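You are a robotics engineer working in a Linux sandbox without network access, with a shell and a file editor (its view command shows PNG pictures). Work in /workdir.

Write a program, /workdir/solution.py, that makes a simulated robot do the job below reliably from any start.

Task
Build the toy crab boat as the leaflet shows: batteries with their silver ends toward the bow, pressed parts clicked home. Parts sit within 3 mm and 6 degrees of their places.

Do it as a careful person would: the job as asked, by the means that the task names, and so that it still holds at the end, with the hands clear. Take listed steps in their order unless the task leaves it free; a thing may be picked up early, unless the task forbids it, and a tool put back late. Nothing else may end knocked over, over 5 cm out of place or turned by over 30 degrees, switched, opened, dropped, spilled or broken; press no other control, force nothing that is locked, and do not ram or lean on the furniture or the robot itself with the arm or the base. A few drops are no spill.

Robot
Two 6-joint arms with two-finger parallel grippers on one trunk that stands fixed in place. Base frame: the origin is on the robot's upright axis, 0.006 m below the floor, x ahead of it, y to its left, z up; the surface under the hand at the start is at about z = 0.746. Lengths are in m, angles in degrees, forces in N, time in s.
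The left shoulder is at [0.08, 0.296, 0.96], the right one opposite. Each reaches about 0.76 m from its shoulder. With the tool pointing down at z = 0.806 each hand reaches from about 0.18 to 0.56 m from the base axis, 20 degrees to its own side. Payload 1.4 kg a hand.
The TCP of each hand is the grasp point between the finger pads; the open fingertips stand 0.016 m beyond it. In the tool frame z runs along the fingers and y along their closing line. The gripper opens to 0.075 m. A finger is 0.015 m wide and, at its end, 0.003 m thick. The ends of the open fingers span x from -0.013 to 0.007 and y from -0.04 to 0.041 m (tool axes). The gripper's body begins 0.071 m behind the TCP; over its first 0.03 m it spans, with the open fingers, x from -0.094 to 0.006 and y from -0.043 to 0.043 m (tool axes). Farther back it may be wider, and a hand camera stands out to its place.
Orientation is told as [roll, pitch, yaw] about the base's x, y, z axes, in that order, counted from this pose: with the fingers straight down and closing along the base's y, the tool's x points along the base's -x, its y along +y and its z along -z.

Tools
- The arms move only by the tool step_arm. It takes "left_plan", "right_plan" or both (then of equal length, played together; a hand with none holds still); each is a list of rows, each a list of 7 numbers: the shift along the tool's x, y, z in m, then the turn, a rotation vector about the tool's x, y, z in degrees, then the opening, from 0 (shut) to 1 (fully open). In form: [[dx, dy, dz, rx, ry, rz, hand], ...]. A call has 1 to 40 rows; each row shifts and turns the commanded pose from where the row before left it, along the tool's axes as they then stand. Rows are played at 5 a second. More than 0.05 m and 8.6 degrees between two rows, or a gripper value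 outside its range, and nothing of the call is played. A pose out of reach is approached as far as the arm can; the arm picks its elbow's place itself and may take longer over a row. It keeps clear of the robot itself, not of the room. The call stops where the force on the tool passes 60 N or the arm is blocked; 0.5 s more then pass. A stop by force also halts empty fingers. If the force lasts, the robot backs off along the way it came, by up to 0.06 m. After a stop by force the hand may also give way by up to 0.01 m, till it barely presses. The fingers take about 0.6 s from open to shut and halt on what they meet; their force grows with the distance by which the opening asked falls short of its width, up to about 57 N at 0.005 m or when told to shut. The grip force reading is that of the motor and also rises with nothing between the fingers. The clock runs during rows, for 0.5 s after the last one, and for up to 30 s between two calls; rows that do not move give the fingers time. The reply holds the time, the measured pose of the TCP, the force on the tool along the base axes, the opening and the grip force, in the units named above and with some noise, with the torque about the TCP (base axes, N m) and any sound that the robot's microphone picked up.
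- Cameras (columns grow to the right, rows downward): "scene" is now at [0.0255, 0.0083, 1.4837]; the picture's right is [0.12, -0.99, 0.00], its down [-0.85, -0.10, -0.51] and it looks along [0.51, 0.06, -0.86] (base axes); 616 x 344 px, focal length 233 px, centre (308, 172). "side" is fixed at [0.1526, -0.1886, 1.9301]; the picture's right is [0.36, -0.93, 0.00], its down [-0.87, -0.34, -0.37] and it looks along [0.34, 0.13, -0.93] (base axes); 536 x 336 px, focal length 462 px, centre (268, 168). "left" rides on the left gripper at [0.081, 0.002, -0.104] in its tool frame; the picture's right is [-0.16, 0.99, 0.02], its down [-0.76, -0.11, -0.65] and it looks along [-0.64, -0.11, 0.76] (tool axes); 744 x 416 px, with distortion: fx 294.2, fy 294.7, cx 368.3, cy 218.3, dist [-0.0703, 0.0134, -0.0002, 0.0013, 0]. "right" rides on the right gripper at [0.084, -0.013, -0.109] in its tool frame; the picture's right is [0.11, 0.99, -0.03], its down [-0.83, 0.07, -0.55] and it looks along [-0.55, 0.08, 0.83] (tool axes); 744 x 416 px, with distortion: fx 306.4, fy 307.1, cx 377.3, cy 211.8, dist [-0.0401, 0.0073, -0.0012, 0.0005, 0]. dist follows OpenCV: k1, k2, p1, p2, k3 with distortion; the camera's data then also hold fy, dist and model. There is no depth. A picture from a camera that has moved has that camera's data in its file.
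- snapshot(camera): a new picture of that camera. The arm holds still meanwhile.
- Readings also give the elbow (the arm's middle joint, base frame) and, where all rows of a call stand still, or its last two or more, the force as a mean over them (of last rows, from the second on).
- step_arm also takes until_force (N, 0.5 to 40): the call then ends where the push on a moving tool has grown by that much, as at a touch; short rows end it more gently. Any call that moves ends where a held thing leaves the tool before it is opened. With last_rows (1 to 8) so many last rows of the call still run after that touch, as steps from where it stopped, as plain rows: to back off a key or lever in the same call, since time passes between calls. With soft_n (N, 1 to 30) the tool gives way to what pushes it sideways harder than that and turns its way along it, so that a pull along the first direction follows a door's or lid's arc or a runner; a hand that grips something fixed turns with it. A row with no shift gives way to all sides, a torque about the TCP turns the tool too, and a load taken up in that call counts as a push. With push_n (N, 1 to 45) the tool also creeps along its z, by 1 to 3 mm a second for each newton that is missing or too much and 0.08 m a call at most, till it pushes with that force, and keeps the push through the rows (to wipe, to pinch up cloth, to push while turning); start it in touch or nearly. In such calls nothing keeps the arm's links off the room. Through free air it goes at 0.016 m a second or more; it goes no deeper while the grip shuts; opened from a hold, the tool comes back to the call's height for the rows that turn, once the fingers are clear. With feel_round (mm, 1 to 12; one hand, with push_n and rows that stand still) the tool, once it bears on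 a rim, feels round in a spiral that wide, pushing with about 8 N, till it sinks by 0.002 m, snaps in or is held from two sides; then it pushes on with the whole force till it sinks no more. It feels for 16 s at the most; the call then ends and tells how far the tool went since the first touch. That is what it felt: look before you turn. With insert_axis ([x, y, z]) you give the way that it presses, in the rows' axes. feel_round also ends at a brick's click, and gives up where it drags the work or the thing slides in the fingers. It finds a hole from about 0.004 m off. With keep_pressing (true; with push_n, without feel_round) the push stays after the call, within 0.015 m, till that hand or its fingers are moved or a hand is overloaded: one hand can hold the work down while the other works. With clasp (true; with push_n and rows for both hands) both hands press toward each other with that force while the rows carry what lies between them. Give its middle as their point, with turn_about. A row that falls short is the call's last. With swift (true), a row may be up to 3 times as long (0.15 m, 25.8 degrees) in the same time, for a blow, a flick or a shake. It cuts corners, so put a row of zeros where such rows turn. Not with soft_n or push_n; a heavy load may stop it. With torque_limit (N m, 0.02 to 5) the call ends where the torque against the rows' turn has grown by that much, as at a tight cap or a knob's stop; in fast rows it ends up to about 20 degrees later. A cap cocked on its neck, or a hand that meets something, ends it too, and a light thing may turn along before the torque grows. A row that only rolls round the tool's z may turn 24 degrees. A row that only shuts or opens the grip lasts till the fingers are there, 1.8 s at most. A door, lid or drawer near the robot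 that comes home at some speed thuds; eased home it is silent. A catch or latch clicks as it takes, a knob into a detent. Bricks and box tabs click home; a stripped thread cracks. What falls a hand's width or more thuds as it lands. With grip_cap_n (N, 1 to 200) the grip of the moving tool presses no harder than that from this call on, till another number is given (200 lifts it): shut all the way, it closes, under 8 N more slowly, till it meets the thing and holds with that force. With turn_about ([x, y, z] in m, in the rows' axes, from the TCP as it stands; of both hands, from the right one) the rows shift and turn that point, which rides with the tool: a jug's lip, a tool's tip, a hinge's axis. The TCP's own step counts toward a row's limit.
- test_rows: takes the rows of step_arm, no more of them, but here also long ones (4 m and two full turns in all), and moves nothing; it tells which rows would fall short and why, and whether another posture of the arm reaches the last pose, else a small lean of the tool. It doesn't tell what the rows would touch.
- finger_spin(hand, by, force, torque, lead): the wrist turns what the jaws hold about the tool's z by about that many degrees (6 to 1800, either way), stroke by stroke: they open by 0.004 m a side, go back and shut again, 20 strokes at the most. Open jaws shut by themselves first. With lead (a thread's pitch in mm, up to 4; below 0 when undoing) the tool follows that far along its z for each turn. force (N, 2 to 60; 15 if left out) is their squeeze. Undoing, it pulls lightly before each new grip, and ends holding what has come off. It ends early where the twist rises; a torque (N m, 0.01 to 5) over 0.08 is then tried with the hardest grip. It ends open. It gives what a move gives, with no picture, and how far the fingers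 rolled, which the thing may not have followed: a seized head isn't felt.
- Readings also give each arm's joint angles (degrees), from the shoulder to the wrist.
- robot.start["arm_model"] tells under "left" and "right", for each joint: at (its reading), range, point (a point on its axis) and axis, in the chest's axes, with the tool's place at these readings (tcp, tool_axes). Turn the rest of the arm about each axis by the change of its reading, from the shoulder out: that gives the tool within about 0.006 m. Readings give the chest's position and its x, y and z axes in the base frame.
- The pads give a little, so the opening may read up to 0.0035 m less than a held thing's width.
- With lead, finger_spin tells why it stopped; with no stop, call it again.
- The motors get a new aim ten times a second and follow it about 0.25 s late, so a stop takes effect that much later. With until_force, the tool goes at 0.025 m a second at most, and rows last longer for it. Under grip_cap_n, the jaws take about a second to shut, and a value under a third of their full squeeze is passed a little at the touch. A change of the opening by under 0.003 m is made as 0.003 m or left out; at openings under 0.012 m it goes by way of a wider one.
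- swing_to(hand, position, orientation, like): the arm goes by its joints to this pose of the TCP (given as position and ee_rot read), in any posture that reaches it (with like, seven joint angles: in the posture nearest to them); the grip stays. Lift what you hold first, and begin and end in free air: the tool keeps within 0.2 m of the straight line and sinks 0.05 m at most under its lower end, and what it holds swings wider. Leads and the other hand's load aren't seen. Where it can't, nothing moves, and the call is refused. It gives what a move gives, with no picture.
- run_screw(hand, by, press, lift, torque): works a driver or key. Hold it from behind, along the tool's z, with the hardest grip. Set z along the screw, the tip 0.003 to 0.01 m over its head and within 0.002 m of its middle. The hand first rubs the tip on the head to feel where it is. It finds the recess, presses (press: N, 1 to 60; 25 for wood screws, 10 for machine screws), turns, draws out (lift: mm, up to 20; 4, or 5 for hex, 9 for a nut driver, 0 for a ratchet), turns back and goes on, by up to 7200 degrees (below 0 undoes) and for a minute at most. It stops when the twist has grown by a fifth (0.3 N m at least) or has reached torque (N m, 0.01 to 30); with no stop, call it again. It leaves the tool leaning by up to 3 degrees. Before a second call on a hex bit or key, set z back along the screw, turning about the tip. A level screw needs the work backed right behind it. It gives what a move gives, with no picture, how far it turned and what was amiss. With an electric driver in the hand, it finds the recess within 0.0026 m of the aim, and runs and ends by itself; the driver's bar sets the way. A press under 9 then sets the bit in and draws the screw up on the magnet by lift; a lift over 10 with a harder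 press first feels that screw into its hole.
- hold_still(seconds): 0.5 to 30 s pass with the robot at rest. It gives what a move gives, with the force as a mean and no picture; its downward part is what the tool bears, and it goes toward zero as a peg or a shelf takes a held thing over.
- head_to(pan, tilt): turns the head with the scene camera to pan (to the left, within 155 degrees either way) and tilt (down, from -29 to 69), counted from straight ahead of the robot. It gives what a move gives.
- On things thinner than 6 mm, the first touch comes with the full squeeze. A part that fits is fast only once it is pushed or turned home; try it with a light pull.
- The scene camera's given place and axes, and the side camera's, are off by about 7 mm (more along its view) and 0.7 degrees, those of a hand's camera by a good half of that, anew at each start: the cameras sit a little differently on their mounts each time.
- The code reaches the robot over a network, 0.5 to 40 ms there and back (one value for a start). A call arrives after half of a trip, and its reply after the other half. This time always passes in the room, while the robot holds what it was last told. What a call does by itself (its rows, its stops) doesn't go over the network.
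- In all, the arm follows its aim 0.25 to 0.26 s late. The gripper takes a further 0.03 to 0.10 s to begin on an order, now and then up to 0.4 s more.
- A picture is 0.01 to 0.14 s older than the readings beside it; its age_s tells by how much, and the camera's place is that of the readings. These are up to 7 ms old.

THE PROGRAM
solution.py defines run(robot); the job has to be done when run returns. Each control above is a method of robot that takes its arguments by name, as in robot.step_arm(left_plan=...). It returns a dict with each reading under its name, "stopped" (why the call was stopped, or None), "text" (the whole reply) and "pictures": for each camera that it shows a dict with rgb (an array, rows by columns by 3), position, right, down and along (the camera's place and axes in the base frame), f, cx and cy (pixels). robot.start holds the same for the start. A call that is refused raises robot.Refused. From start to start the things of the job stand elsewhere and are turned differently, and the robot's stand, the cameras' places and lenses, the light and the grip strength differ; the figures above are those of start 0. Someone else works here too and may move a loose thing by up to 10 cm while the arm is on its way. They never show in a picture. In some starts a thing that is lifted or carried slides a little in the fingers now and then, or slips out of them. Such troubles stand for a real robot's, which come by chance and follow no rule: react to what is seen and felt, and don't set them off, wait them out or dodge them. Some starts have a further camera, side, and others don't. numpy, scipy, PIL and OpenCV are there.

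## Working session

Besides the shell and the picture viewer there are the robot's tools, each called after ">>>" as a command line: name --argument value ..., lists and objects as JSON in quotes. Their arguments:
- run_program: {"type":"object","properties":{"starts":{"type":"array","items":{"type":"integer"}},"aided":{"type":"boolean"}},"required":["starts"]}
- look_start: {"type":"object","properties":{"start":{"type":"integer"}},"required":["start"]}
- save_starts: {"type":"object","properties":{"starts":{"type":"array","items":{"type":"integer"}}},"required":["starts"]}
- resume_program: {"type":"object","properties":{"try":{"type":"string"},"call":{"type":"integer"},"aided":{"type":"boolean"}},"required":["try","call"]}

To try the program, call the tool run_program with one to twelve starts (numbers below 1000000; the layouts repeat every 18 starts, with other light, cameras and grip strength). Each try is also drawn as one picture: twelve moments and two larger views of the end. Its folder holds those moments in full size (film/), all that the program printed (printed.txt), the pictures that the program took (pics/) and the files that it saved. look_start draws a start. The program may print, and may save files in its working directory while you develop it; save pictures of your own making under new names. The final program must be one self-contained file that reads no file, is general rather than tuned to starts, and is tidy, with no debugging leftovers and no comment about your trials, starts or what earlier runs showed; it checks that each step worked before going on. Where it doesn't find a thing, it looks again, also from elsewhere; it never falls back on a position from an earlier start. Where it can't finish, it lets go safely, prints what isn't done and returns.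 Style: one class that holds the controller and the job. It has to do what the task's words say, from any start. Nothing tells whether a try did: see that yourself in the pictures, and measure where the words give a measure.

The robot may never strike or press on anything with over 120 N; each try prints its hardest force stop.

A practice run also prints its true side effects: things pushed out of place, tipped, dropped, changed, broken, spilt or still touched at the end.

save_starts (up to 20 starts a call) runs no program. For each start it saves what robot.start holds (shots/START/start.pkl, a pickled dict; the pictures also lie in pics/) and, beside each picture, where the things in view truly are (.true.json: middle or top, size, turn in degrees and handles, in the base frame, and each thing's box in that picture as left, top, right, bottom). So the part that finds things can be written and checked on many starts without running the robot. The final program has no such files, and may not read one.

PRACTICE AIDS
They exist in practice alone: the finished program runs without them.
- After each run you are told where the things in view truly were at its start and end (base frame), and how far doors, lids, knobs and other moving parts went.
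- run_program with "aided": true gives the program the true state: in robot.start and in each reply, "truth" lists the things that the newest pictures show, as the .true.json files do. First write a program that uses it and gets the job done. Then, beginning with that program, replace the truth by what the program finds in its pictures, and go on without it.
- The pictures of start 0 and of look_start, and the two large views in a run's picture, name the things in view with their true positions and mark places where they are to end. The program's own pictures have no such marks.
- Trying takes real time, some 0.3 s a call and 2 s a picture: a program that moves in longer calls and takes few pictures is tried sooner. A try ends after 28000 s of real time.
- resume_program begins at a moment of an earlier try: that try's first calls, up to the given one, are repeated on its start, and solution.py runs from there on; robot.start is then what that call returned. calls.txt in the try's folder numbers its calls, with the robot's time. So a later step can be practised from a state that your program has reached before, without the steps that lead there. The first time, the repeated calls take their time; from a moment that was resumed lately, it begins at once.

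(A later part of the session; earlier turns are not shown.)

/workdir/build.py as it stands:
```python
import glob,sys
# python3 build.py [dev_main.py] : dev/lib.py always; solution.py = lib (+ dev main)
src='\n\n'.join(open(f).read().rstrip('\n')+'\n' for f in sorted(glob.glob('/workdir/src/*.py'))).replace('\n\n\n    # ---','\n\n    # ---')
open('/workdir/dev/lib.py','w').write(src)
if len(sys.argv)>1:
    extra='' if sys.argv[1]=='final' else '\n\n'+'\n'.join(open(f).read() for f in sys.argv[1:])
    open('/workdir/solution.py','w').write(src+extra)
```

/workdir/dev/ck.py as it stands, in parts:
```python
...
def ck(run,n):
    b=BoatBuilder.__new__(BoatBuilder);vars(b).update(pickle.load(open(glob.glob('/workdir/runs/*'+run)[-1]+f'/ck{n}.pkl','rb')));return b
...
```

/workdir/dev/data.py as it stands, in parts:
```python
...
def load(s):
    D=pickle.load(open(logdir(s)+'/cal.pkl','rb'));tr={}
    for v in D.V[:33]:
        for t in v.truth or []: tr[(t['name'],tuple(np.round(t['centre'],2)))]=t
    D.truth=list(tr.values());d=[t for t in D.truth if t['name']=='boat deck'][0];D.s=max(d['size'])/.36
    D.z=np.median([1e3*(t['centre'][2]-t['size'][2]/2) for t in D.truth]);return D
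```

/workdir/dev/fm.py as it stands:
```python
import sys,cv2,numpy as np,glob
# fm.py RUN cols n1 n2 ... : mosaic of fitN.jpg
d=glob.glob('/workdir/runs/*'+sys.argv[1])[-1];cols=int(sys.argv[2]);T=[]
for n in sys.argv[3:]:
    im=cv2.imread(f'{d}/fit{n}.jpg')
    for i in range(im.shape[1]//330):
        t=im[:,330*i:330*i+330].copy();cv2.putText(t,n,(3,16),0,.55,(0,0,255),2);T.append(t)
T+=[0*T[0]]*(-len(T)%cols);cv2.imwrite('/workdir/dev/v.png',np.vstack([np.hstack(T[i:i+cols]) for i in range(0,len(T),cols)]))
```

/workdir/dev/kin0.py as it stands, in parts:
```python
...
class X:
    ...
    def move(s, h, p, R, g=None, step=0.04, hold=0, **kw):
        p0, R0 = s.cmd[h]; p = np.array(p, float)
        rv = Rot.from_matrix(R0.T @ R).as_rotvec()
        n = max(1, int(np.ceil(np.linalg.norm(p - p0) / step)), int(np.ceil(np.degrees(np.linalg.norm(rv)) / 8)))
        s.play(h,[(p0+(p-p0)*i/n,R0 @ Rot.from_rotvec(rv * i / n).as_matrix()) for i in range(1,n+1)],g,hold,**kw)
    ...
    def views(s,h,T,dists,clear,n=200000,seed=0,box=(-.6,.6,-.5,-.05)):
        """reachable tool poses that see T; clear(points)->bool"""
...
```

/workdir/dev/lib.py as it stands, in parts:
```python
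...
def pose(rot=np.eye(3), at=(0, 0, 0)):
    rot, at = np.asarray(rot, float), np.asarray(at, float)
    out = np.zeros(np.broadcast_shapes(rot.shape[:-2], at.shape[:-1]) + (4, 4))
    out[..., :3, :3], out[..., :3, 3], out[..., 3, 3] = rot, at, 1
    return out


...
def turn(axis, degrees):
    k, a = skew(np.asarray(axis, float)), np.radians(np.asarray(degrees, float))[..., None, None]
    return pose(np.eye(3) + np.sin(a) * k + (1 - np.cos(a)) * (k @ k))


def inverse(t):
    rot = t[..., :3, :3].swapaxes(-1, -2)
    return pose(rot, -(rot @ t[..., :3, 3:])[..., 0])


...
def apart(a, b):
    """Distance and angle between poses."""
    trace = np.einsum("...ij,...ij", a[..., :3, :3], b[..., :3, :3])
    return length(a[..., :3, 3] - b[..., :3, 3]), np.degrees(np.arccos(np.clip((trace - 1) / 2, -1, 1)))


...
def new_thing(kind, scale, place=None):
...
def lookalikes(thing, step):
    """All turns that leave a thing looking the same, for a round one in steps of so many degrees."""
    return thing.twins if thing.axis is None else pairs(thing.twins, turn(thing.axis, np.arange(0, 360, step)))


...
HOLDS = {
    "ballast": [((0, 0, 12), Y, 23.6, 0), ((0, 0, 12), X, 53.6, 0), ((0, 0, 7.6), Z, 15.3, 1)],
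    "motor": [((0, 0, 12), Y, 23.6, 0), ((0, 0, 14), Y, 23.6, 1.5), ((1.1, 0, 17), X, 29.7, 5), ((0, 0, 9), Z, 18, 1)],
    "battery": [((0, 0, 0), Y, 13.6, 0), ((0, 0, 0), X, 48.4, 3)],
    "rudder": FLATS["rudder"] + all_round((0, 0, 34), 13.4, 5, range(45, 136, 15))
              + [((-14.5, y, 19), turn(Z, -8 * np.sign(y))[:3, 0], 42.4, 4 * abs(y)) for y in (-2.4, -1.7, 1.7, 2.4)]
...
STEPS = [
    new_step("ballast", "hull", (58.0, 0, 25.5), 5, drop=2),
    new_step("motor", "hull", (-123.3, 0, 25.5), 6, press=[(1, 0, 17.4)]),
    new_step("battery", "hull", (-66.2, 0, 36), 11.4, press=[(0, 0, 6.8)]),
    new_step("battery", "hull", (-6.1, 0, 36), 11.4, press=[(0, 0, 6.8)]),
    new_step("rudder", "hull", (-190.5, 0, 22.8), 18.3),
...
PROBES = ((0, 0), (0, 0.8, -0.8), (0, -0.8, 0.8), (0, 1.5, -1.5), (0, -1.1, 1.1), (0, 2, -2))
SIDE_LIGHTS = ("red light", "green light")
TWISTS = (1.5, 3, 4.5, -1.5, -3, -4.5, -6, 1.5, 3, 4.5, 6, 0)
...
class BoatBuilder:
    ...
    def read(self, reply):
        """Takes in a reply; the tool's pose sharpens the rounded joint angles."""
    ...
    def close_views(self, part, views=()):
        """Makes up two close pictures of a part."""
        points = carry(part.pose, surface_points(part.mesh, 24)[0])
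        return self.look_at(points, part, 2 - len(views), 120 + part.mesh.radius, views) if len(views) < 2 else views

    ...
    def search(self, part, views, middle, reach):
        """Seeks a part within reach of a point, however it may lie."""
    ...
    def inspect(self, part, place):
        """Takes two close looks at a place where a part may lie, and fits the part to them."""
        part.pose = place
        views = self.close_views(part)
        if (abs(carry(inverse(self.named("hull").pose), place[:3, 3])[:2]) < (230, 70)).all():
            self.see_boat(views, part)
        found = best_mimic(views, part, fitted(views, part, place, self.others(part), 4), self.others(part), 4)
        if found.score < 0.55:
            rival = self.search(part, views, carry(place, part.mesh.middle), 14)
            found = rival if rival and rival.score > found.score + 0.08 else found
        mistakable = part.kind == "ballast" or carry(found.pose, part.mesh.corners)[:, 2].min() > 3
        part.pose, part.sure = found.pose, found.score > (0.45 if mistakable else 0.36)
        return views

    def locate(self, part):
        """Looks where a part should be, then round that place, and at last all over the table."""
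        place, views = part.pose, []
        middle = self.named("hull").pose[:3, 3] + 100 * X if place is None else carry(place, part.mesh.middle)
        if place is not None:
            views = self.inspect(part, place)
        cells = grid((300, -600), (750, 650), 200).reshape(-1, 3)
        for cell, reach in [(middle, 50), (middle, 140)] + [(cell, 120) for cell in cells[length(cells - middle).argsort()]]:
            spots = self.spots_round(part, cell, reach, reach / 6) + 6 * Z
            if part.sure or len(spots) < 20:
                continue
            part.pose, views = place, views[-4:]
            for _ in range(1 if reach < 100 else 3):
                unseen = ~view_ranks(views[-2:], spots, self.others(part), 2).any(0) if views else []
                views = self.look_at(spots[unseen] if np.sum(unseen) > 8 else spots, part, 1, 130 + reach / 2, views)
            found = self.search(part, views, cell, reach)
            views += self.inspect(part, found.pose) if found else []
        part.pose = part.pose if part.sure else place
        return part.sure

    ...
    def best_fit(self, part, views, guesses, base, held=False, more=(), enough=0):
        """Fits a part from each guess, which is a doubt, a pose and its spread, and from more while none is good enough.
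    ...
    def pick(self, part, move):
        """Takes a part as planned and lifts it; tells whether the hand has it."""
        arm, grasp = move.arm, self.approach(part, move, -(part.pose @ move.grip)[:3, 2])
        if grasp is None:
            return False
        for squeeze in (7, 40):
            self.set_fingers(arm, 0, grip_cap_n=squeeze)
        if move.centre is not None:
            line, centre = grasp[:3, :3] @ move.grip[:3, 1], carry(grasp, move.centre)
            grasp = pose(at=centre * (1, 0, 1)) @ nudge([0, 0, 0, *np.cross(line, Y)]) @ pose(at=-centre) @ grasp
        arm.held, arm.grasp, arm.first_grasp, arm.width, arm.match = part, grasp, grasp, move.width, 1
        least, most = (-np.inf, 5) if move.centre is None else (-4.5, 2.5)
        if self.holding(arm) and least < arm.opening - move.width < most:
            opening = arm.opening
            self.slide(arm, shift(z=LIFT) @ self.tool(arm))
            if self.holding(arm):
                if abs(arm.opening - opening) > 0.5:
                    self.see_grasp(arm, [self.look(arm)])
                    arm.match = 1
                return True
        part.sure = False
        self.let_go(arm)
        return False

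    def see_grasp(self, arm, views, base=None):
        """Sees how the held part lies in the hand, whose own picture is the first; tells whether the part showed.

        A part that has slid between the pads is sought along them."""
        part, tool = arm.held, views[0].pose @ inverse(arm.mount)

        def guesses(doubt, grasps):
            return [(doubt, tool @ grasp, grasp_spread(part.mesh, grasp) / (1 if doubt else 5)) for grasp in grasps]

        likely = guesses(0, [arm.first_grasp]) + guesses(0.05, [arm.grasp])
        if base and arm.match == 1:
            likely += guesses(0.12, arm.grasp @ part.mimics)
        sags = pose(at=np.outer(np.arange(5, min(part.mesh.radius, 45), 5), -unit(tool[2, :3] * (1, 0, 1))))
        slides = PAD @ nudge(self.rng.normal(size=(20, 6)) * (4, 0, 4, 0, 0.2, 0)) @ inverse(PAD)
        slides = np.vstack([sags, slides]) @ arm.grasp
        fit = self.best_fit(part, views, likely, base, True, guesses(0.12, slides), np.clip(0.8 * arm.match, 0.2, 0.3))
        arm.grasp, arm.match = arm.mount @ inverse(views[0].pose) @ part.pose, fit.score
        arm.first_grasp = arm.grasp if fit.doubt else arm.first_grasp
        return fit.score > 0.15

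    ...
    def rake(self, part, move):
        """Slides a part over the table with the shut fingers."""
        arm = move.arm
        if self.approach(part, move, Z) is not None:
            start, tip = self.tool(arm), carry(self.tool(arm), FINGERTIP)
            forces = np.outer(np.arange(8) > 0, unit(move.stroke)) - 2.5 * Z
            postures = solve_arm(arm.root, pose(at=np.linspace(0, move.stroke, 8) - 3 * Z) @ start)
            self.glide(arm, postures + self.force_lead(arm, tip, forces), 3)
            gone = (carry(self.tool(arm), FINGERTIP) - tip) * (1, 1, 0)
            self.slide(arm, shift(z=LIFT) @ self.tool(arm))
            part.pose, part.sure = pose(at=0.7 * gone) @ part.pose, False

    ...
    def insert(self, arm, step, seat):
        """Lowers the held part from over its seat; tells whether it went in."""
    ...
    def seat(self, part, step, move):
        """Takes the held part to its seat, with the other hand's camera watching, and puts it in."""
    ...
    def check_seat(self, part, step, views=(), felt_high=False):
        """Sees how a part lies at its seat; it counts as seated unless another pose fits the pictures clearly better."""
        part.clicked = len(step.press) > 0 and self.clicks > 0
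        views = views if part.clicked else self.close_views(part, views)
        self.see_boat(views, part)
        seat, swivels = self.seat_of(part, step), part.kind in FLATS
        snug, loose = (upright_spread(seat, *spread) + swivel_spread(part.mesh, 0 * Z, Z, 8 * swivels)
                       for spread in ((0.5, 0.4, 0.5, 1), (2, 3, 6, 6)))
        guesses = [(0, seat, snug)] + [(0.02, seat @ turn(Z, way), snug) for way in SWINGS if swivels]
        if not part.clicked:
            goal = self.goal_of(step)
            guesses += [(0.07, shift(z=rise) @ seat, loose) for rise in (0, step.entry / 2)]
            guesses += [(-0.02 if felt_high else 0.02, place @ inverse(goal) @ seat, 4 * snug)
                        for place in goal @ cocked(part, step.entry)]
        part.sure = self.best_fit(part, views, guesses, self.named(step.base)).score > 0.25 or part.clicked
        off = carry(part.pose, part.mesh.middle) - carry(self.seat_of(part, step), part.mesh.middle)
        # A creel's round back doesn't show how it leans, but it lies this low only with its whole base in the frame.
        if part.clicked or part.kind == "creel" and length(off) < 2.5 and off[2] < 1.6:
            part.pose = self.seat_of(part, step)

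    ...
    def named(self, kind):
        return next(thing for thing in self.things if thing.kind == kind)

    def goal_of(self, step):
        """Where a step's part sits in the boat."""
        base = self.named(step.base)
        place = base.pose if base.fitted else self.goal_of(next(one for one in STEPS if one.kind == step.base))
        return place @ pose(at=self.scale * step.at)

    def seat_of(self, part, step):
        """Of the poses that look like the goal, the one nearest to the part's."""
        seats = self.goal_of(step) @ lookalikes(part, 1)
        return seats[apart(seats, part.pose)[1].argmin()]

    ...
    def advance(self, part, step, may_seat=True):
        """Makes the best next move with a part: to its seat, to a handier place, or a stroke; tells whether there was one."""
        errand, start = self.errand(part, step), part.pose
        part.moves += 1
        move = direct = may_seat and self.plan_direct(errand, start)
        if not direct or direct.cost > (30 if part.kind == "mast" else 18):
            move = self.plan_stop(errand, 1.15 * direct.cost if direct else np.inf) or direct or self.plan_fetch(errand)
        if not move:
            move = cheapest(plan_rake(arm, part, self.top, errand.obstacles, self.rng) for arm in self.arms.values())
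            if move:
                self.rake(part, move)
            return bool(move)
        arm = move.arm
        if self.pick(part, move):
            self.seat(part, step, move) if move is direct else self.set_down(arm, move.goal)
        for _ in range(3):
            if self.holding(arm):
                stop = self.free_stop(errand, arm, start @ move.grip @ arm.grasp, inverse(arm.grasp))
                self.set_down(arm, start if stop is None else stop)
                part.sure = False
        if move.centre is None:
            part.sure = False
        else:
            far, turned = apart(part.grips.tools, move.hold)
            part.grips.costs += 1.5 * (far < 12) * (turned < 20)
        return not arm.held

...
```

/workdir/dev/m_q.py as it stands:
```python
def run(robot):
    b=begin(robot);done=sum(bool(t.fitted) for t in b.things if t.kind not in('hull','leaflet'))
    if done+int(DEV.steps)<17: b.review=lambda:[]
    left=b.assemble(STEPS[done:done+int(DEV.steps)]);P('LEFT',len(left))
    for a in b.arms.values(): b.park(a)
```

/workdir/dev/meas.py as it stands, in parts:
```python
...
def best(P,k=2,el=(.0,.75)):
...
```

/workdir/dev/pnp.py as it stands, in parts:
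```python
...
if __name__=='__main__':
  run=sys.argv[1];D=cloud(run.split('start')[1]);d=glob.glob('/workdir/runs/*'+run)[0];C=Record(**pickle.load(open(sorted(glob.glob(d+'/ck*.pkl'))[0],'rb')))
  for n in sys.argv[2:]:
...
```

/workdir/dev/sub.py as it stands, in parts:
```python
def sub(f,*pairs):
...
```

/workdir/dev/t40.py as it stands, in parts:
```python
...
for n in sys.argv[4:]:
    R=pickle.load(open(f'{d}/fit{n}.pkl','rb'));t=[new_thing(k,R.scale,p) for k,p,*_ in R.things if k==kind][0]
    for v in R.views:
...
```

View /workdir/dev/v.png

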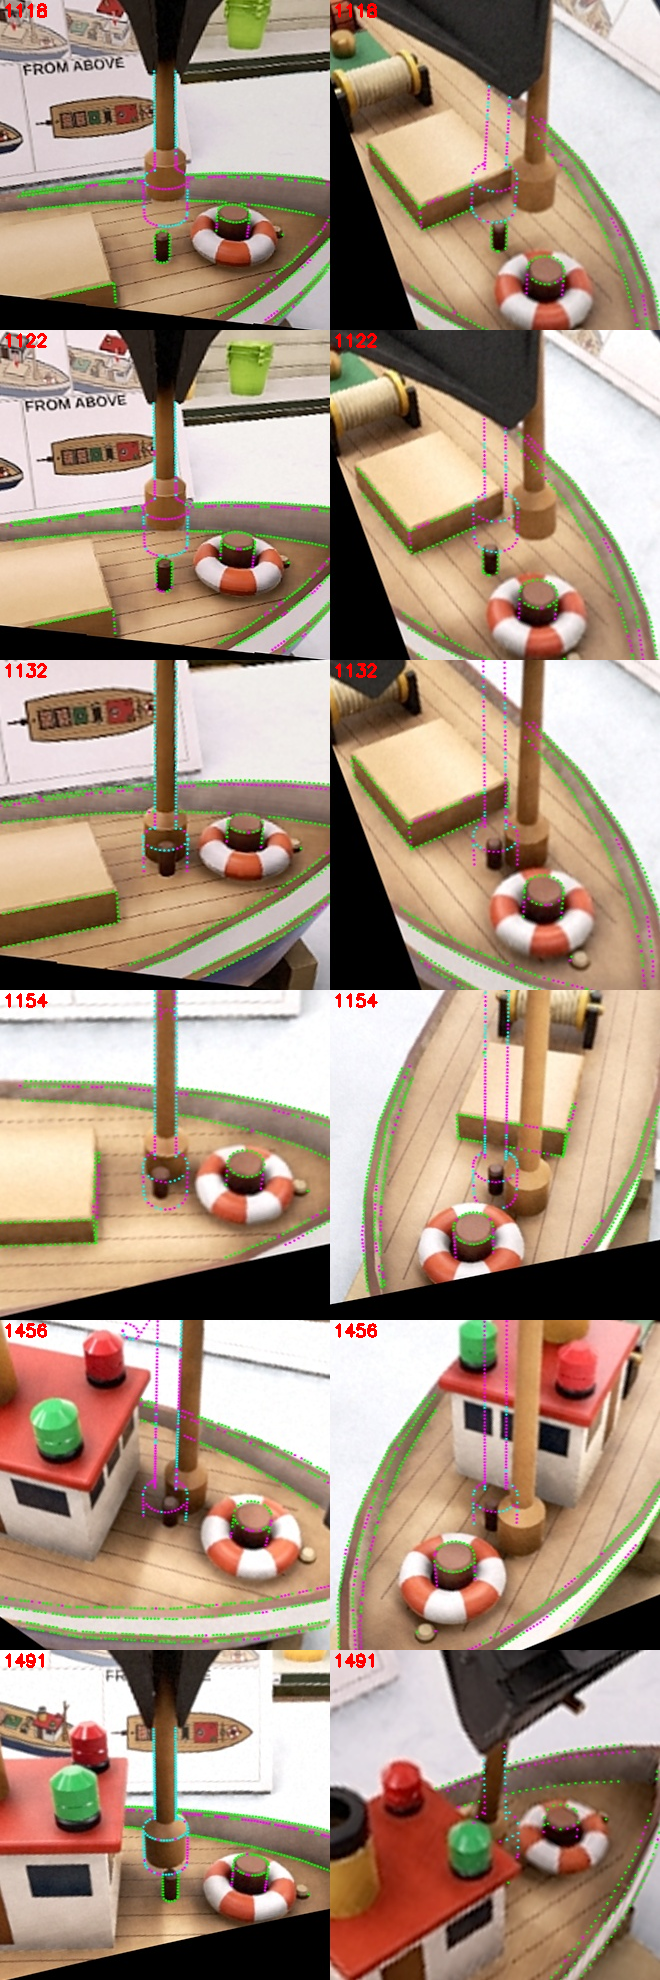

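```bash
cd /workdir && cat > dev/t41.py <<'E'
import glob,re,collections,numpy as np,sys
H=collections.defaultdict(list);S=collections.defaultdict(list)
for d in sorted(glob.glob('/workdir/runs/04[6-9]_*')+glob.glob('/workdir/runs/05*')):
    kind=None;best={};order=[]
    try: L=open(d+'/log.txt').read().split('\n')
    except: continue
    for l in L:
        m=re.search(r'===== ([a-z ]+)$',l)
        if m: kind=m[1]
        m=re.match(r'\s*(\d+).*refit \[ ?(\d+) +(\d+)\]',l)
        if m: n=int(m[1]);best[n]=max(best.get(n,0),int(m[2]))
        if 'inserted True' in l and best: H[kind].append((best[max(best)],d[14:]+':%d'%max(best)))
        if 'misfit' in l and best: S[kind].append((best[max(best)],d[14:]+':%d'%max(best)))
for k in H:
    print(k.ljust(12),'held',[a for a,_ in sorted(H[k])],'\n   seat',[a for a,_ in sorted(S[k])])
E
python3 dev/t41.py; python3 dev/fm.py 050_start42 2 1105 1459;  awk '$1>=1100 && $1<=1111' runs/050_start42/log.txt | cut -c1-150 | tail -8; awk '$1>=1100 && $1<=1111 {print $1,$2,$3,$16,$17,$18,$19,$20,$21,$NF}' runs/050_start42/plays.txt; grep -n "def reach_doubt" -A6 src/10_arm.py; cat src/40_edges.py | sed -n 60,180p
```

```text
ballast      held [38, 39, 40, 43, 46, 47, 51, 53, 58, 59, 59] 
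   seat [48, 54, 61, 61, 67, 69, 71, 72, 73, 74, 77]
deck         held [58, 58, 60, 61, 63, 63, 64, 66, 66, 67, 67, 68, 71] 
   seat [53, 66, 66, 66, 66, 67, 67, 69, 70, 71, 73, 74, 75]
hatch        held [32, 37, 37, 38, 40, 41, 42, 42, 47, 48, 50, 50, 56] 
   seat [53, 54, 57, 61, 62, 63, 64, 66, 68, 68, 69, 71, 71]
wheelhouse   held [36, 63, 64, 65, 67, 68, 70, 73, 73, 75, 76, 76] 
   seat [64, 64, 65, 66, 68, 69, 71, 73, 74, 74, 76, 78]
roof         held [39, 43, 45, 45, 50, 50, 51, 53, 56, 57, 60, 62] 
   seat [53, 53, 55, 59, 60, 60, 65, 66, 68, 68, 70, 70, 73, 74]
stack        held [53, 57, 62, 62, 62, 63, 65, 66, 67, 67, 68] 
   seat [10, 41, 42, 50, 51, 52, 53, 54, 55, 55, 55, 57, 58, 60, 60, 61, 62, 64, 65, 68]
red light    held [23, 31, 38, 39, 40, 42, 44, 48, 49, 52, 56] 
   seat [9, 29, 46, 47, 51, 56, 57, 57, 57, 57, 58, 58, 61, 62]
motor        held [38, 41, 43, 44, 44, 47, 52, 54, 55, 58] 
   seat [43, 43, 44, 45, 48, 49, 49, 51, 55, 56, 56, 56, 57, 58, 61, 64]
battery      held [44, 48, 49, 49, 49, 51, 51, 55, 55, 56, 56, 57, 58, 60, 60, 64, 65, 66] 
   seat [39, 48, 52, 54, 54, 55, 55, 55, 55, 56, 57, 58, 58, 58, 61, 63, 63, 64]
rudder       held [55, 55, 60, 60, 60, 61, 66, 66, 75] 
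   seat [12, 41, 53, 55, 55, 56, 56, 58, 60, 60, 62, 63, 66, 67, 68, 71, 73, 73]
creel        held [49, 53, 53, 56, 60, 61, 61, 64, 64, 64, 64, 65, 67, 68, 70, 72, 73, 75] 
   seat [51, 53, 60, 61, 64, 64, 67, 67, 69, 70, 70, 71, 72, 73, 73, 74, 78, 79]
drum         held [46, 50, 52, 53, 54, 56, 56, 57, 61] 
   seat [54, 63, 64, 64, 65, 69, 69, 70, 70]
ring         held [55, 56, 58, 61, 64, 65, 65, 69, 71] 
   seat [59, 61, 61, 63, 65, 67, 67, 68, 73]
mast         held [42, 44, 56, 57, 58, 59, 60, 67, 71, 71] 
   seat [22, 42, 49, 62, 69, 69, 70, 70, 71, 74, 75, 75, 76, 76, 78, 78, 82, 82]
green light  held [22, 29, 34, 37, 37, 39, 40, 43, 43, 44, 46, 50, 52, 53] 
   seat [47, 49, 51, 51, 52, 56, 57, 57, 58, 59, 63, 66]
1100 1993 1858   refit [35 58] [270 753] mv [ 1.2 -1.6 -0.2] 2.3 c [-0.5  0.4  0. ] [-0.2 -0.1 -0. ] [-0.5  0.5  0.1]
1100 1993 1859   refit [41 59] [255 763] mv [ 0.1 -1.2 -1.8] 2.5 c [0.2 0.4 0.3] [0.3 0.2 0.5] [0.2 0.5 0.5]
1100 1993 1859  misfit [ 0.7 -0.1  0.  -0.   0.1  0. ] 
1100 1993 1859 ===== ring True
1100 1993 1859 ===== mast
1100 1993 1861  pick mast [619.4 546.5   0.1] up[0. 0. 1.] hd130 left c14 w6 op22 tilt 42>42 to[528.7 -85.   71.1]
1105 2010 1870    refit [75] [205] mv [ 0.  -0.6 -0.2] 0.8 c
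1111 2020 1877  picked True op 5.4 52.6
1101 glide right -41.063 -10.372 89.964 67.683 0.627 0.986 42.1
1103 glide left 23.164 46.478 79.61 6.709 1.893 -0.311 21.9
1106 glide left 22.599 55.123 70.198 8.283 0.989 -0.694 21.9
1107 glide left 22.623 58.923 65.89 8.631 0.622 -0.906 21.9
1108 settle left 22.632 58.936 65.759 8.722 0.92 -0.908 21.9
1109 set_fingers left 22.613 58.941 65.778 8.696 1.178 -0.904 6.2
1110 set_fingers left 22.628 58.941 65.778 8.696 1.12 -0.908 5.4
1111 glide left 22.607 55.648 62.363 15.608 1.126 -0.902 5.4
94:def reach_doubt(joints):
95-    """How unsure the readings are of the reach of a nearly straight arm."""
96-    return 0.35 * np.maximum(47 - joints[..., 2], 0)
97-
98-
99-def elbow_jitter(joints):
100-    """How far off the elbow's motor is aimed, as the robot meets each new aim to half a millimetre only."""
    steps = np.arange(0.7, run[-1], max(2.0, run[-1] / most / 4))
    edge = np.searchsorted(run, steps) - 1
    share = (steps - run[edge]) / np.diff(run)[edge]
    points, along = a[edge] + share[:, None] * (b - a)[edge], unit(b - a)[edge]
    kept = np.flatnonzero((points[:, 2] > 25) & in_picture(view, to_pixels(view, points), 4))
    if focus is not None:
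        kept = kept[length(carry(view.pose, points[kept]) - focus) < 75]
    kept = kept[np.linspace(0, len(kept), min(most, len(kept)), endpoint=False).astype(int)]
    points, along = points[kept], along[kept]
    sight, aside = unit(points), unit(np.cross(points, along)) / view.focal[0]
    ways = unit(sight + np.array([0, -1.3, 1.3])[:, None, None] * aside).reshape(-1, 3) @ view.pose[:3, :3].T
    reach, normal, paint, _ = (np.reshape(x, (3, len(points)) + x.shape[1:]) for x in cast(eye, ways, scene + view.robot))
    shows = (paint[1] != paint[2]) | (dot(normal[1], normal[2]) < 0.85)
    own = mesh.paints[mesh.beside[chosen][edge[kept]]]
    shows &= (facing[chosen][edge[kept]] == 1) | (np.sort(own, 1) == np.sort(paint[1:].T, 1)).all(1)
    shows &= (reach[0] > length(points) - 0.5) & (paint != PAINT["robot"]).all(0)
    contrast = length((PAINT_TABLE[paint[1, shows], :3] - PAINT_TABLE[paint[2, shows], :3]) * (1.5, 8, 8)).clip(0.4, 1)
    return Record(points=carry(inverse(to_camera), points[shows]), along=along[shows] @ to_camera[:3, :3], contrast=contrast,
                  paints=paint[1:, shows].T, ends=edges[edge[kept[shows]]], share=share[kept[shows]])


def edge_candidates(view, place, edges, reach, lights):
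    """Searches the picture across each edge point: the search lines, and where and how well edges fit on them."""
    to_camera = inverse(view.pose) @ place
    pixels = to_pixels(view, carry(to_camera, edges.points))
    along = unit(to_pixels(view, carry(to_camera, edges.points + 0.05 * edges.along)) - pixels)
    across = along[:, ::-1] * (-1, 1)
    steps = np.arange(-2 * int(reach) - 5, 2 * int(reach) + 6) / 2
    line = pixels[:, None] + steps[:, None] * across[:, None]
    colour = sum(sample(view.rgb, line + offset * along[:, None]).astype(np.float32) for offset in (-1, 0, 1)) / 3
    slope = length(colour[:, 4:] + colour[:, 3:-1] - colour[:, 1:-3] - colour[:, :-4]) / 3
    before, peak, after = slope[:, :-2], slope[:, 1:-1], slope[:, 2:]
    tints = tint(colour, view.white * lights[:, None, None])
    worth = (peak > before) * (peak >= after) * peak ** 2 / (peak ** 2 + (2.5 + length(colour[:, 3:-3]) / 45) ** 2)
    sides = tints[:, :, :-6], tints[:, :, 6:]
    for paints, own, other in zip(edges.paints.T[..., None], sides, sides[::-1]):
        unblurred = np.vstack([own, *[own[:1] + np.float32([0, bleed, bleed]) * (own[:1] - other[:1]) for bleed in (0.2, 0.45)]])
        worth = worth * (0.1 + 0.9 / (1 + (paint_distance(unblurred, paints).min(0) / 12) ** 2))
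    offset = steps[3:-3] + np.clip((after - before) / np.maximum(2 * (2 * peak - before - after), 1e-3), -1, 1) / 2
    best = np.argsort(-worth, 1)[:, :4]
    return across, dot(pixels, across)[:, None] + np.take_along_axis(offset, best, 1), np.take_along_axis(worth, best, 1)


def edge_errors(line, blur):
    """For each edge point: how far off the picture's edge is, its weight, its fit, and its gradient in space."""
    view = line.view
    local = carry(inverse(view.pose) @ line.body.pose, line.edges.points * line.stretch)
    probes = dot(to_pixels(view, local + np.vstack([np.zeros(3), 0.01 * np.eye(3)])[:, None]), line.across)
    off = line.spots - probes[0][:, None]
    like = line.worth * np.exp(-0.5 * (off / blur) ** 2)
    total = like.sum(1)
    return (like * off).sum(1) / (total + 1e-9), total / (total + 0.25), like.max(1), local, 100 * (probes[1:] - probes[0]).T


def fit_edges(views, scene, bodies, movers, reaches=(6, 3), stretch=1e-6, focus=None, lights=LIGHTS[:1]):
    """Moves things and cameras till the edges of the bodies meet the pictures'; gives how well each body fits.

    A mover is a list of things and views that move as one, and the covariance of the first one's pose, about
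    its middle and along its own axes. The first body may also grow by stretch. Of the others, only the edges
    near the focus count."""
    size, grown = 1 + 6 * len(movers), 1.0
    prior, moved = np.linalg.inv(block_diag(stretch ** 2, *[spread for _, spread in movers])), np.zeros(size)
    for reach in reaches:
        lines = []
        for view, body in itertools.product(views, bodies):
            first = body is bodies[0]
            edges = visible_edges(view, body, scene, 900 if body.mesh.radius > 40 else 300, None if first else focus)
            if len(edges.points) > 3:
                edges.points = edges.points * (grown if first else 1)
                across, spots, worth = edge_candidates(view, body.pose, edges, reach, lights)
                lines.append(Record(view=view, body=body, edges=edges, across=across, spots=spots, worth=worth, stretch=1.0))
        for blur in np.geomspace(max(reach / 2, 1), max(reach / 5, 0.7), 5):
            normal, pull = prior.copy(), -prior @ moved
            pivots = [group[0].pose @ shift(*group[0].mesh.middle) if hasattr(group[0], "mesh") else group[0].pose
                      for group, _ in movers]
            for line in lines:
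                line.error, line.weight, line.fit, local, gradient = edge_errors(line, blur)
                rows = np.zeros((len(local), size))
                if line.body is bodies[0]:
                    rows[:, 0] = dot(gradient, local - carry(inverse(line.view.pose), line.body.pose[:3, 3]))
                for number, (group, _) in enumerate(movers):
                    sign = among(line.body, group) - among(line.view, group)
                    if sign:
                        into = inverse(pivots[number]) @ line.view.pose
                        push = sign * gradient @ into[:3, :3].T
                        rows[:, 1 + 6 * number:7 + 6 * number] = np.hstack([push, np.cross(carry(into, local), push)])
                weight = line.weight / blur ** 2 / (1 + line.weight.sum() / 150)
                normal, pull = normal + rows.T @ (rows * weight[:, None]), pull + rows.T @ (weight * line.error)
            change = np.linalg.solve(normal, pull)
            moved, grown = moved + change, grown * (1 + change[0])
            for line in lines:
                line.stretch *= 1 + change[0] * (line.body is bodies[0])
            for (group, _), pivot, step in zip(movers, pivots, nudge(change[1:].reshape(-1, 6))):
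                for one in group:
                    one.pose = nudge(six_of(pivot @ step @ inverse(pivot) @ one.pose))
    fits, counts = np.zeros((2, len(bodies)))
    for line in lines:
        own = np.array([line.body is body for body in bodies])
        fits, counts = fits + own * (line.fit @ line.edges.contrast), counts + own * line.edges.contrast.sum()
    return Record(scores=fits / (counts + 8), counts=counts, grown=grown, lines=lines)


def place_all(things, places):
    for thing, place in zip(things, places):
        thing.pose = place


def camera_movers(views):
    return [([view], view.slack) for view in views]


def upright_spread(place, level, height, lean, swing):
    """A pose's covariance along its own axes, from spreads that are given about the room's vertical."""
    into = np.kron(np.eye(2), place[:3, :3].T)
    return into @ np.diag([level, level, height, *np.radians([lean, lean, swing])]) ** 2 @ into.T


def swivel_spread(mesh, point, axis, degrees):
    """The covariance of a thing's pose that comes of its turning about one of its own lines."""
    twist = np.radians(degrees) * np.r_[np.cross(axis, mesh.middle - point), axis]
    return np.outer(twist, twist)
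```

View /workdir/dev/v.png

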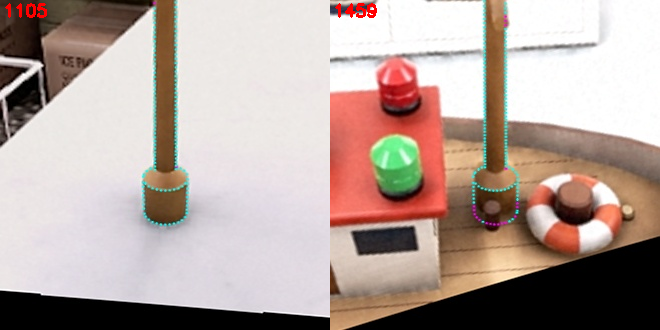

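```bash
cd /workdir && cp -r src /tmp/src_bak7 && python3 - <<'E'
import sys;sys.path.insert(0,'dev')
from sub import sub
sub('src/64_handle.py','''        slides = np.vstack([sags, slides]) @ arm.grasp
        fit = self.best_fit(part, views, likely, base, True, guesses(0.12, slides), np.clip(0.8 * arm.match, 0.2, 0.3))
''','''        slides = np.vstack([sags, pose(at=ASIDES[:, [0, 2, 1]]), slides]) @ arm.grasp
        enough = np.clip(0.8 * arm.match, 0.2, 0.52 if part.mesh.radius > 20 else 0.3)
        fit = self.best_fit(part, views, likely, base, True, guesses(0.12, slides), enough)
''','''        part.sure = self.best_fit(part, views, guesses, self.named(step.base)).score > 0.25 or part.clicked
''','''        beside = [(0.12, pose(at=aside) @ seat, loose) for aside in ASIDES if not part.clicked]
        fit = self.best_fit(part, views, guesses, self.named(step.base), False, beside, 0.55)
        part.sure = fit.score > 0.25 or part.clicked
''','''least, most = (-np.inf, 5) if move.centre is None else (-4.5, 2.5)''','''least, most = (-np.inf, 5) if move.centre is None else (-4.5, 5 if part.kind == "drum" else 2.5)''')
sub('src/60_control.py','''SIDE_LIGHTS =''','''ASIDES = np.vstack([far * turn(Z, np.arange(0, 360, every))[:, :3, 0] for far, every in ((7, 60), (14, 36))])
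SIDE_LIGHTS =''')
sub('src/62_look.py','''        views = self.close_views(part)
        if (abs''','''        views = self.close_views(part)
        if not views:
            return views
        if (abs''','''            found = self.search(part, views, cell, reach)
''','''            found = views and self.search(part, views, cell, reach)
''')
sub('src/66_job.py','''        arm = move.arm
        if self.pick(part, move):
''','''        arm, picked = move.arm, self.pick(part, move)
        if picked:
''','''            far, turned = apart(part.grips.tools, move.hold)
            part.grips.costs += 1.5 * (far < 12) * (turned < 20)
''','''            far, turned = apart(part.grips.tools, (lookalikes(part, 30) @ move.hold)[:, None])
            part.grips.costs += (1 if picked else 2) * ((far < 12) & (turned < 20)).any(0)
''')
E
python3 build.py && python3 - <<'E'
import sys;sys.path.insert(0,'/workdir/dev')
from lib import *
print({k:round(new_thing(k,1,np.eye(4)).mesh.radius) for k in HOLDS})
E
cat > dev/t42.py <<'E'
from ck import *
import re
# replays see_grasp / check_seat on saved fits whose best score was middling
cv2.setNumThreads(1)
for d in sorted(sum([glob.glob(f'/workdir/runs/{r}*') for r in sys.argv[1:]],[])):
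    best={};seat=set()
    for l in open(d+'/log.txt'):
        m=re.match(r'\s*(\d+).*refit \[ ?(\d+) +(\d+)\]',l)
        if m: n=int(m[1]);best[n]=max(best.get(n,0),int(m[2]))
        if 'misfit' in l and '[0. 0. 0. 0. 0. 0.]' not in l.replace('-',' ').replace('  ',' ').replace('[ ','['): seat.add(n)
        if 'caught' in l: best[n]=99
    cks=sorted(int(f.split('/ck')[-1][:-4]) for f in glob.glob(d+'/ck*.pkl'));lastck=None
    for n,s in best.items():
        if s>=55: continue
        c=max(k for k in cks if k<n);R=pickle.load(open(f'{d}/fit{n}.pkl','rb'))
        if R.held and (c==lastck or s>=52) or not R.held and n not in seat: continue
        lastck=c;b=ck(d[14:],c);b.things=[]
        for k,p,isp,isb,f in R.things:
            t=new_thing(k,R.scale,p);t.fitted=f;b.things.append(t)
            if isp: part=t
            if isb: base=t
        for v in R.views: v.odds=None
        was=part.pose;t0=time.time()
        if R.held:
            a=b.arms[R.views[0].hand];a.held=part;g=a.grasp=a.first_grasp=a.mount@inverse(R.views[0].pose)@part.pose;a.match=1
            b.see_grasp(a,R.views,base);print(d[14:],n,'held',part.kind,s,'%.2f'%a.match,'WIDE' if a.first_grasp is not g else '',np.array(apart(g,a.grasp)),'%.0fs'%(time.time()-t0),flush=True)
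        else:
            st=min((x for x in STEPS if x.kind==part.kind),key=lambda x:apart(b.goal_of(x),was)[0]);b.clicks=0;b.close_views=lambda p,v:v
            b.check_seat(part,st,R.views);print(d[14:],n,'seat',part.kind,s,part.sure,np.array(apart(b.seat_of(part,st),part.pose)),'%.0fs'%(time.time()-t0),flush=True)
E
cd dev; (timeout 500 python3 t42.py 050 > /tmp/a.txt 2>&1 &) ; timeout 500 python3 t42.py 049 > /tmp/b.txt 2>&1; sleep 5; cut -c5- /tmp/a.txt /tmp/b.txt | sed 's/start//' | tr '\n' ';' | cut -c1-5500
```

```text
{'ballast': 30, 'motor': 24, 'battery': 25, 'rudder': 30, 'deck': 186, 'creel': 28, 'drum': 26, 'hatch': 26, 'mast': 67, 'ring': 18, 'wheelhouse': 43, 'roof': 43, 'red light': 11, 'green light': 11, 'stack': 20}
42 85 held ballast 35 0.37  [0.7 0.3] 4s;42 1026 held hatch 38 0.39  [1.5 0.3] 6s;42 1118 held mast 41 0.61 WIDE [12.4  6.6] 3s;42 1132 seat mast 49 True [11.7  8.2] 5s;42 1154 seat mast 42 True [11.9  3.2] 5s;42 1237 held roof 49 0.49  [1.2 0.5] 7s;42 1311 held red light 51 0.50  [1.2 1.6] 0s;42 1456 seat mast 41 True [11.5  2.2] 6s;42 1506 seat mast 22 False [ 8.  15.1] 6s;43 159 held motor 49 0.49  [0.2 1.5] 5s;43 269 held battery 51 0.51  [0.7 0.1] 5s;43 597 seat drum 54 True [0.5 1.1] 2s;43 624 held hatch 43 0.43  [1.2 0.1] 6s;43 798 held wheelhouse 36 0.56 WIDE [6.2 1.2] 1s;43 844 held roof 47 0.42  [0.4 0.8] 7s;43 1013 held green light 43 0.44  [0.7 4.4] 0s;43 1078 seat stack 50 True [1.  0.4] 4s;44 88 held ballast 46 0.46  [0.7 0.6] 4s;44 120 held motor 49 0.48  [0.5 0.5] 5s;44 143 seat motor 45 True [1.  0.4] 3s;44 212 held battery 51 0.50  [0.4 1. ] 4s;44 592 held drum 51 0.51  [0.8 0.3] 6s;44 659 held hatch 50 0.50  [1.7 0.8] 6s;44 834 held roof 47 0.46  [0.4 0.7] 4s;44 886 held red light 50 0.51  [0.6 2.5] 0s;44 947 held green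 light 51 0.50  [1.6 0.2] 0s;39 187 held motor 46 0.46  [1.  1.2] 5s;39 226 held battery 49 0.49  [1.1 0.9] 5s;39 280 held battery 48 0.48  [0.7 0.1] 5s;39 572 held drum 49 0.49  [1.4 0.5] 5s;39 627 held hatch 45 0.45  [1.3 1.4] 6s;39 878 held red light 48 0.49  [0.9 1. ] 0s;39 975 held green light 42 0.42  [1.2 2.5] 0s;39 1094 held green light 48 0.49  [1.2 0.9] 0s;44 89 held ballast 39 0.40  [4.4 0.3] 4s;44 101 seat ballast 48 True [0.3 0.6] 2s;44 119 held motor 49 0.49  [1.5 1.5] 6s;44 182 held battery 47 0.47  [1.7 0.7] 4s;44 269 held battery 50 0.50  [1.1 1.7] 4s;44 347 seat rudder 53 True [0.7 1.6] 4s;44 494 seat deck 53 True [5.4 7.2] 4s;44 576 held creel 51 0.51  [1.5 0.6] 7s;44 841 held hatch 41 0.40  [0.9 1.5] 6s;44 1053 held roof 49 0.49  [0.9 1.2] 4s;44 1170 held green light 50 0.48  [0.9 0.3] 0s;44 1242 seat rudder 54 True [0.5 1.6] 5s;48 243 held battery 49 0.49  [2.3 0.7] 5s;48 609 held hatch 48 0.48  [1.1 0.4] 6s;48 731 held mast 44 0.44  [1.2 0.9] 5s;48 822 held roof 30 0.44 WIDE [13.1 22.9] 6s;48 891 held red light 51 0.52  [0.6 0.5] 0s;48 936 held green light 40 0.39  [2.  2.8] 0s;
```

```bash
cd /workdir && awk '$1>=820 && $1<=850' runs/049_start48/log.txt | cut -c1-100 | head -14; python3 build.py dev/m_base.py dev/m_q.py
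```

```text
 822 1608 1493   refit [23 58] [348 478] mv [-0.1 -0.2 -0.9] 2.2 c [ 0.1 -0.4 -0.1] [-0.1  0.3 -0.4]
 822 1608 1493   refit [23 58] [343 481] mv [-0.1  0.5 -1.1] 2.3 c [ 0.  -0.4  0.1] [ 0.1  0.4 -0.5]
 822 1608 1493   refit [24 58] [348 480] mv [-0.1  1.4 -1.9] 2.7 c [ 0.  -0.3 -0.1] [ 0.1  0.3 -0.4]
 822 1608 1493   refit [24 62] [343 448] mv [-0.6  1.8  1.1] 5.6 c [-0.1 -0.3  0.2] [ 0.2  0.3 -0.7]
 822 1608 1493   refit [24 65] [370 423] mv [-1.8 -1.5  1.5] 3.2 c [-0.  -0.5  0.1] [ 0.   0.4 -0.5]
 822 1608 1494   refit [27 70] [412 388] mv [-1.8 -0.7  1.8] 11.0 c [ 0.2 -0.3 -0.8] [-0.2  0.2 -0.2
 822 1608 1494   refit [21 76] [419 352] mv [-2.5 -0.9  3.5] 7.6 c [ 0.1 -0.3 -0.3] [ 0.   0.3 -0.4]
 822 1608 1494   refit [17 79] [385 338] mv [-0.1  3.2  1.4] 5.4 c [ 0.  -0.5 -0.1] [ 0.   0.4 -0.5]
 822 1608 1494   refit [12 81] [388 292] mv [-1.8 -0.3  1.7] 5.2 c [ 0.2 -0.4 -0.5] [-0.   0.3 -0.4]
 822 1608 1494   refit [ 6 49] [229 479] mv [ 1.3  0.8 -2.1] 3.9 c [ 0.1 -0.4 -0.1] [-0.1  0.4 -0.3]
 822 1608 1494   refit [14 48] [179 537] mv [ 1.8  1.1 -2.3] 3.1 c [ 0.  -0.4  0. ] [ 0.   0.3 -0.4]
 822 1608 1494   refit [15 63] [392 438] mv [-1.  -0.2 -0.9] 2.5 c [ 0.  -0.3 -0.1] [ 0.   0.2 -0.5]
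 822 1608 1494   refit [24 67] [397 408] mv [-1.2 -1.7 -4.6] 4.6 c [ 0.4 -0.4 -0.6] [-0.3  0.3 -0. ]
 822 1608 1495   refit [30 69] [401 401] mv [-1.1  0.4 -3.1] 7.8 c [ 0.  -0.3 -0.3] [ 0.1  0.2 -0.4]
```

>>> run_program --starts '[50,51,36]' --aided true

```text
start 50: the program ran to its end; ended at 1971 s after 1044 calls; force stops 0; side effects: none; picture: runs/051_start50/film.png
truly, at the start (base frame, m): ballast bar middle [0.505, -0.33, 0.755], turned 43.0 degrees; toy creel middle [0.407, 0.25, 0.761], turned -125.0 degrees; toy creel middle [0.346, 0.171, 0.761], turned -41.0 degrees; fish hatch middle [0.569, -0.481, 0.758], turned 83.0 degrees; winch drum middle [0.606, 0.256, 0.759], turned -107.0 degrees; wheelhouse middle [0.769, -0.443, 0.769], turned 71.0 degrees; smoke stack middle [0.423, -0.4, 0.765], turned 73.0 degrees; boat mast middle [0.604, 0.446, 0.815], turned 121.0 degrees; life ring middle [0.644, -0.479, 0.752], turned -60.0 degrees; boat rudder middle [0.638, 0.114, 0.769], turned -82.0 degrees; battery middle [0.262, 0.088, 0.754], turned -7.0 degrees; battery middle [0.42, 0.143, 0.754], turned 30.0 degrees; boat motor middle [0.506, 0.444, 0.757], turned -114.0 degrees; boat deck middle [0.371, -0.185, 0.76], turned -86.0 degrees; cabin roof middle [0.376, 0.388, 0.759], turned 125.0 degrees; red side light middle [0.222, 0.285, 0.754], turned 62.0 degrees
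truly, at the end (base frame, m): ballast bar middle [0.564, -0.155, 0.782], turned 102.0 degrees; toy creel middle [0.532, 0.0, 0.836], turned 102.0 degrees; toy creel middle [0.523, 0.039, 0.836], turned -78.0 degrees; fish hatch middle [0.54, -0.043, 0.834], turned 102.0 degrees; winch drum middle [0.549, -0.084, 0.839], turned -78.0 degrees; wheelhouse middle [0.561, -0.143, 0.845], turned -78.0 degrees; smoke stack middle [0.557, -0.127, 0.889], turned 149.0 degrees; boat mast middle [0.571, -0.191, 0.891], turned 105.0 degrees; life ring middle [0.578, -0.221, 0.828], turned 14.0 degrees; boat rudder middle [0.509, 0.108, 0.792], turned -78.0 degrees; battery middle [0.538, -0.031, 0.785], turned -79.0 degrees; battery middle [0.55, -0.091, 0.785], turned -79.0 degrees; boat motor middle [0.525, 0.031, 0.783], turned -79.0 degrees; boat deck middle [0.552, -0.097, 0.831], turned -78.0 degrees; cabin roof middle [0.561, -0.143, 0.872], turned -78.0 degrees

start 51: the program ran to its end; ended at 2124 s after 1156 calls; force stops 0; side effects: none; picture: runs/051_start51/film.png
truly, at the start (base frame, m): ballast bar middle [0.272, 0.219, 0.754], turned 63.0 degrees; toy creel middle [0.649, 0.476, 0.759], turned 110.0 degrees; toy creel middle [0.467, -0.421, 0.759], turned -88.0 degrees; fish hatch middle [0.419, 0.438, 0.756], turned -174.0 degrees; winch drum middle [0.701, 0.279, 0.757], turned 79.0 degrees; wheelhouse middle [0.302, 0.404, 0.767], turned -143.0 degrees; smoke stack middle [0.697, -0.321, 0.764], turned -53.0 degrees; boat mast middle [0.344, 0.19, 0.812], turned -127.0 degrees; life ring middle [0.678, -0.548, 0.752], turned -27.0 degrees; boat rudder middle [0.5, 0.247, 0.767], turned -24.0 degrees; battery middle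 [0.482, 0.284, 0.754], turned -108.0 degrees; battery middle [0.627, 0.331, 0.754], turned 73.0 degrees; boat motor middle [0.75, -0.205, 0.755], turned 40.0 degrees; boat deck middle [0.398, -0.113, 0.758], turned -82.0 degrees; cabin roof middle [0.551, -0.518, 0.758], turned -60.0 degrees; red side light middle [0.359, -0.362, 0.753], turned -91.0 degrees
truly, at the end (base frame, m): ballast bar middle [0.587, -0.149, 0.78], turned -79.0 degrees; toy creel middle [0.558, 0.0, 0.833], turned 101.0 degrees; toy creel middle [0.55, 0.04, 0.833], turned -79.0 degrees; fish hatch middle [0.566, -0.04, 0.831], turned 100.0 degrees; winch drum middle [0.574, -0.08, 0.835], turned 101.0 degrees; wheelhouse middle [0.584, -0.137, 0.84], turned -79.0 degrees; smoke stack middle [0.581, -0.122, 0.884], turned -42.0 degrees; boat mast middle [0.593, -0.183, 0.885], turned 98.0 degrees; life ring middle [0.599, -0.212, 0.825], turned 41.0 degrees; boat rudder middle [0.538, 0.106, 0.79], turned -81.0 degrees; battery middle [0.575, -0.087, 0.783], turned -79.0 degrees; battery middle [0.563, -0.028, 0.783], turned -80.0 degrees; boat motor middle [0.552, 0.032, 0.781], turned -80.0 degrees; boat deck middle [0.576, -0.092, 0.828], turned -79.0 degrees; cabin roof middle [0.584, -0.137, 0.867], turned -79.0 degrees

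start 36: the program ran to its end; ended at 2451 s after 1362 calls; force stops 0; side effects: none; picture: runs/051_start36/film.png
truly, at the start (base frame, m): ballast bar middle [0.644, 0.384, 0.754], turned 24.0 degrees; toy creel middle [0.693, 0.491, 0.76], turned 111.0 degrees; toy creel middle [0.281, 0.197, 0.76], turned 159.0 degrees; fish hatch middle [0.452, 0.214, 0.756], turned -97.0 degrees; winch drum middle [0.446, 0.352, 0.757], turned -23.0 degrees; wheelhouse middle [0.705, -0.082, 0.768], turned -152.0 degrees; smoke stack middle [0.356, -0.349, 0.764], turned 6.0 degrees; boat mast middle [0.435, 0.486, 0.815], turned 26.0 degrees; life ring middle [0.535, -0.385, 0.751], turned -4.0 degrees; boat rudder middle [0.35, 0.44, 0.768], turned 59.0 degrees; battery middle [0.35, 0.228, 0.753], turned -126.0 degrees; battery middle [0.32, 0.346, 0.753], turned -154.0 degrees; boat motor middle [0.425, 0.105, 0.755], turned -41.0 degrees; boat deck middle [0.348, -0.051, 0.759], turned 101.0 degrees; cabin roof middle [0.722, -0.497, 0.758], turned 48.0 degrees; red side light middle [0.519, -0.256, 0.753], turned -20.0 degrees
truly, at the end (base frame, m): ballast bar middle [0.564, -0.077, 0.781], turned -81.0 degrees; toy creel middle [0.54, 0.08, 0.836], turned -81.0 degrees; toy creel middle [0.533, 0.121, 0.836], turned -81.0 degrees; fish hatch middle [0.546, 0.037, 0.834], turned -82.0 degrees; winch drum middle [0.553, -0.004, 0.839], turned -81.0 degrees; wheelhouse middle [0.562, -0.065, 0.845], turned -81.0 degrees; smoke stack middle [0.559, -0.049, 0.89], turned -35.0 degrees; boat mast middle [0.57, -0.114, 0.892], turned -84.0 degrees; life ring middle [0.573, -0.145, 0.828], turned 8.0 degrees; boat rudder middle [0.522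, 0.191, 0.791], turned -79.0 degrees; battery middle [0.544, 0.05, 0.784], turned -81.0 degrees; battery middle [0.554, -0.012, 0.784], turned -81.0 degrees; boat motor middle [0.534, 0.113, 0.783], turned -80.0 degrees; boat deck middle [0.555, -0.018, 0.831], turned -81.0 degrees; cabin roof middle [0.562, -0.065, 0.872], turned -81.0 degrees; red side light middle [0.583, -0.083, 0.881], turned 61.0 degrees
```

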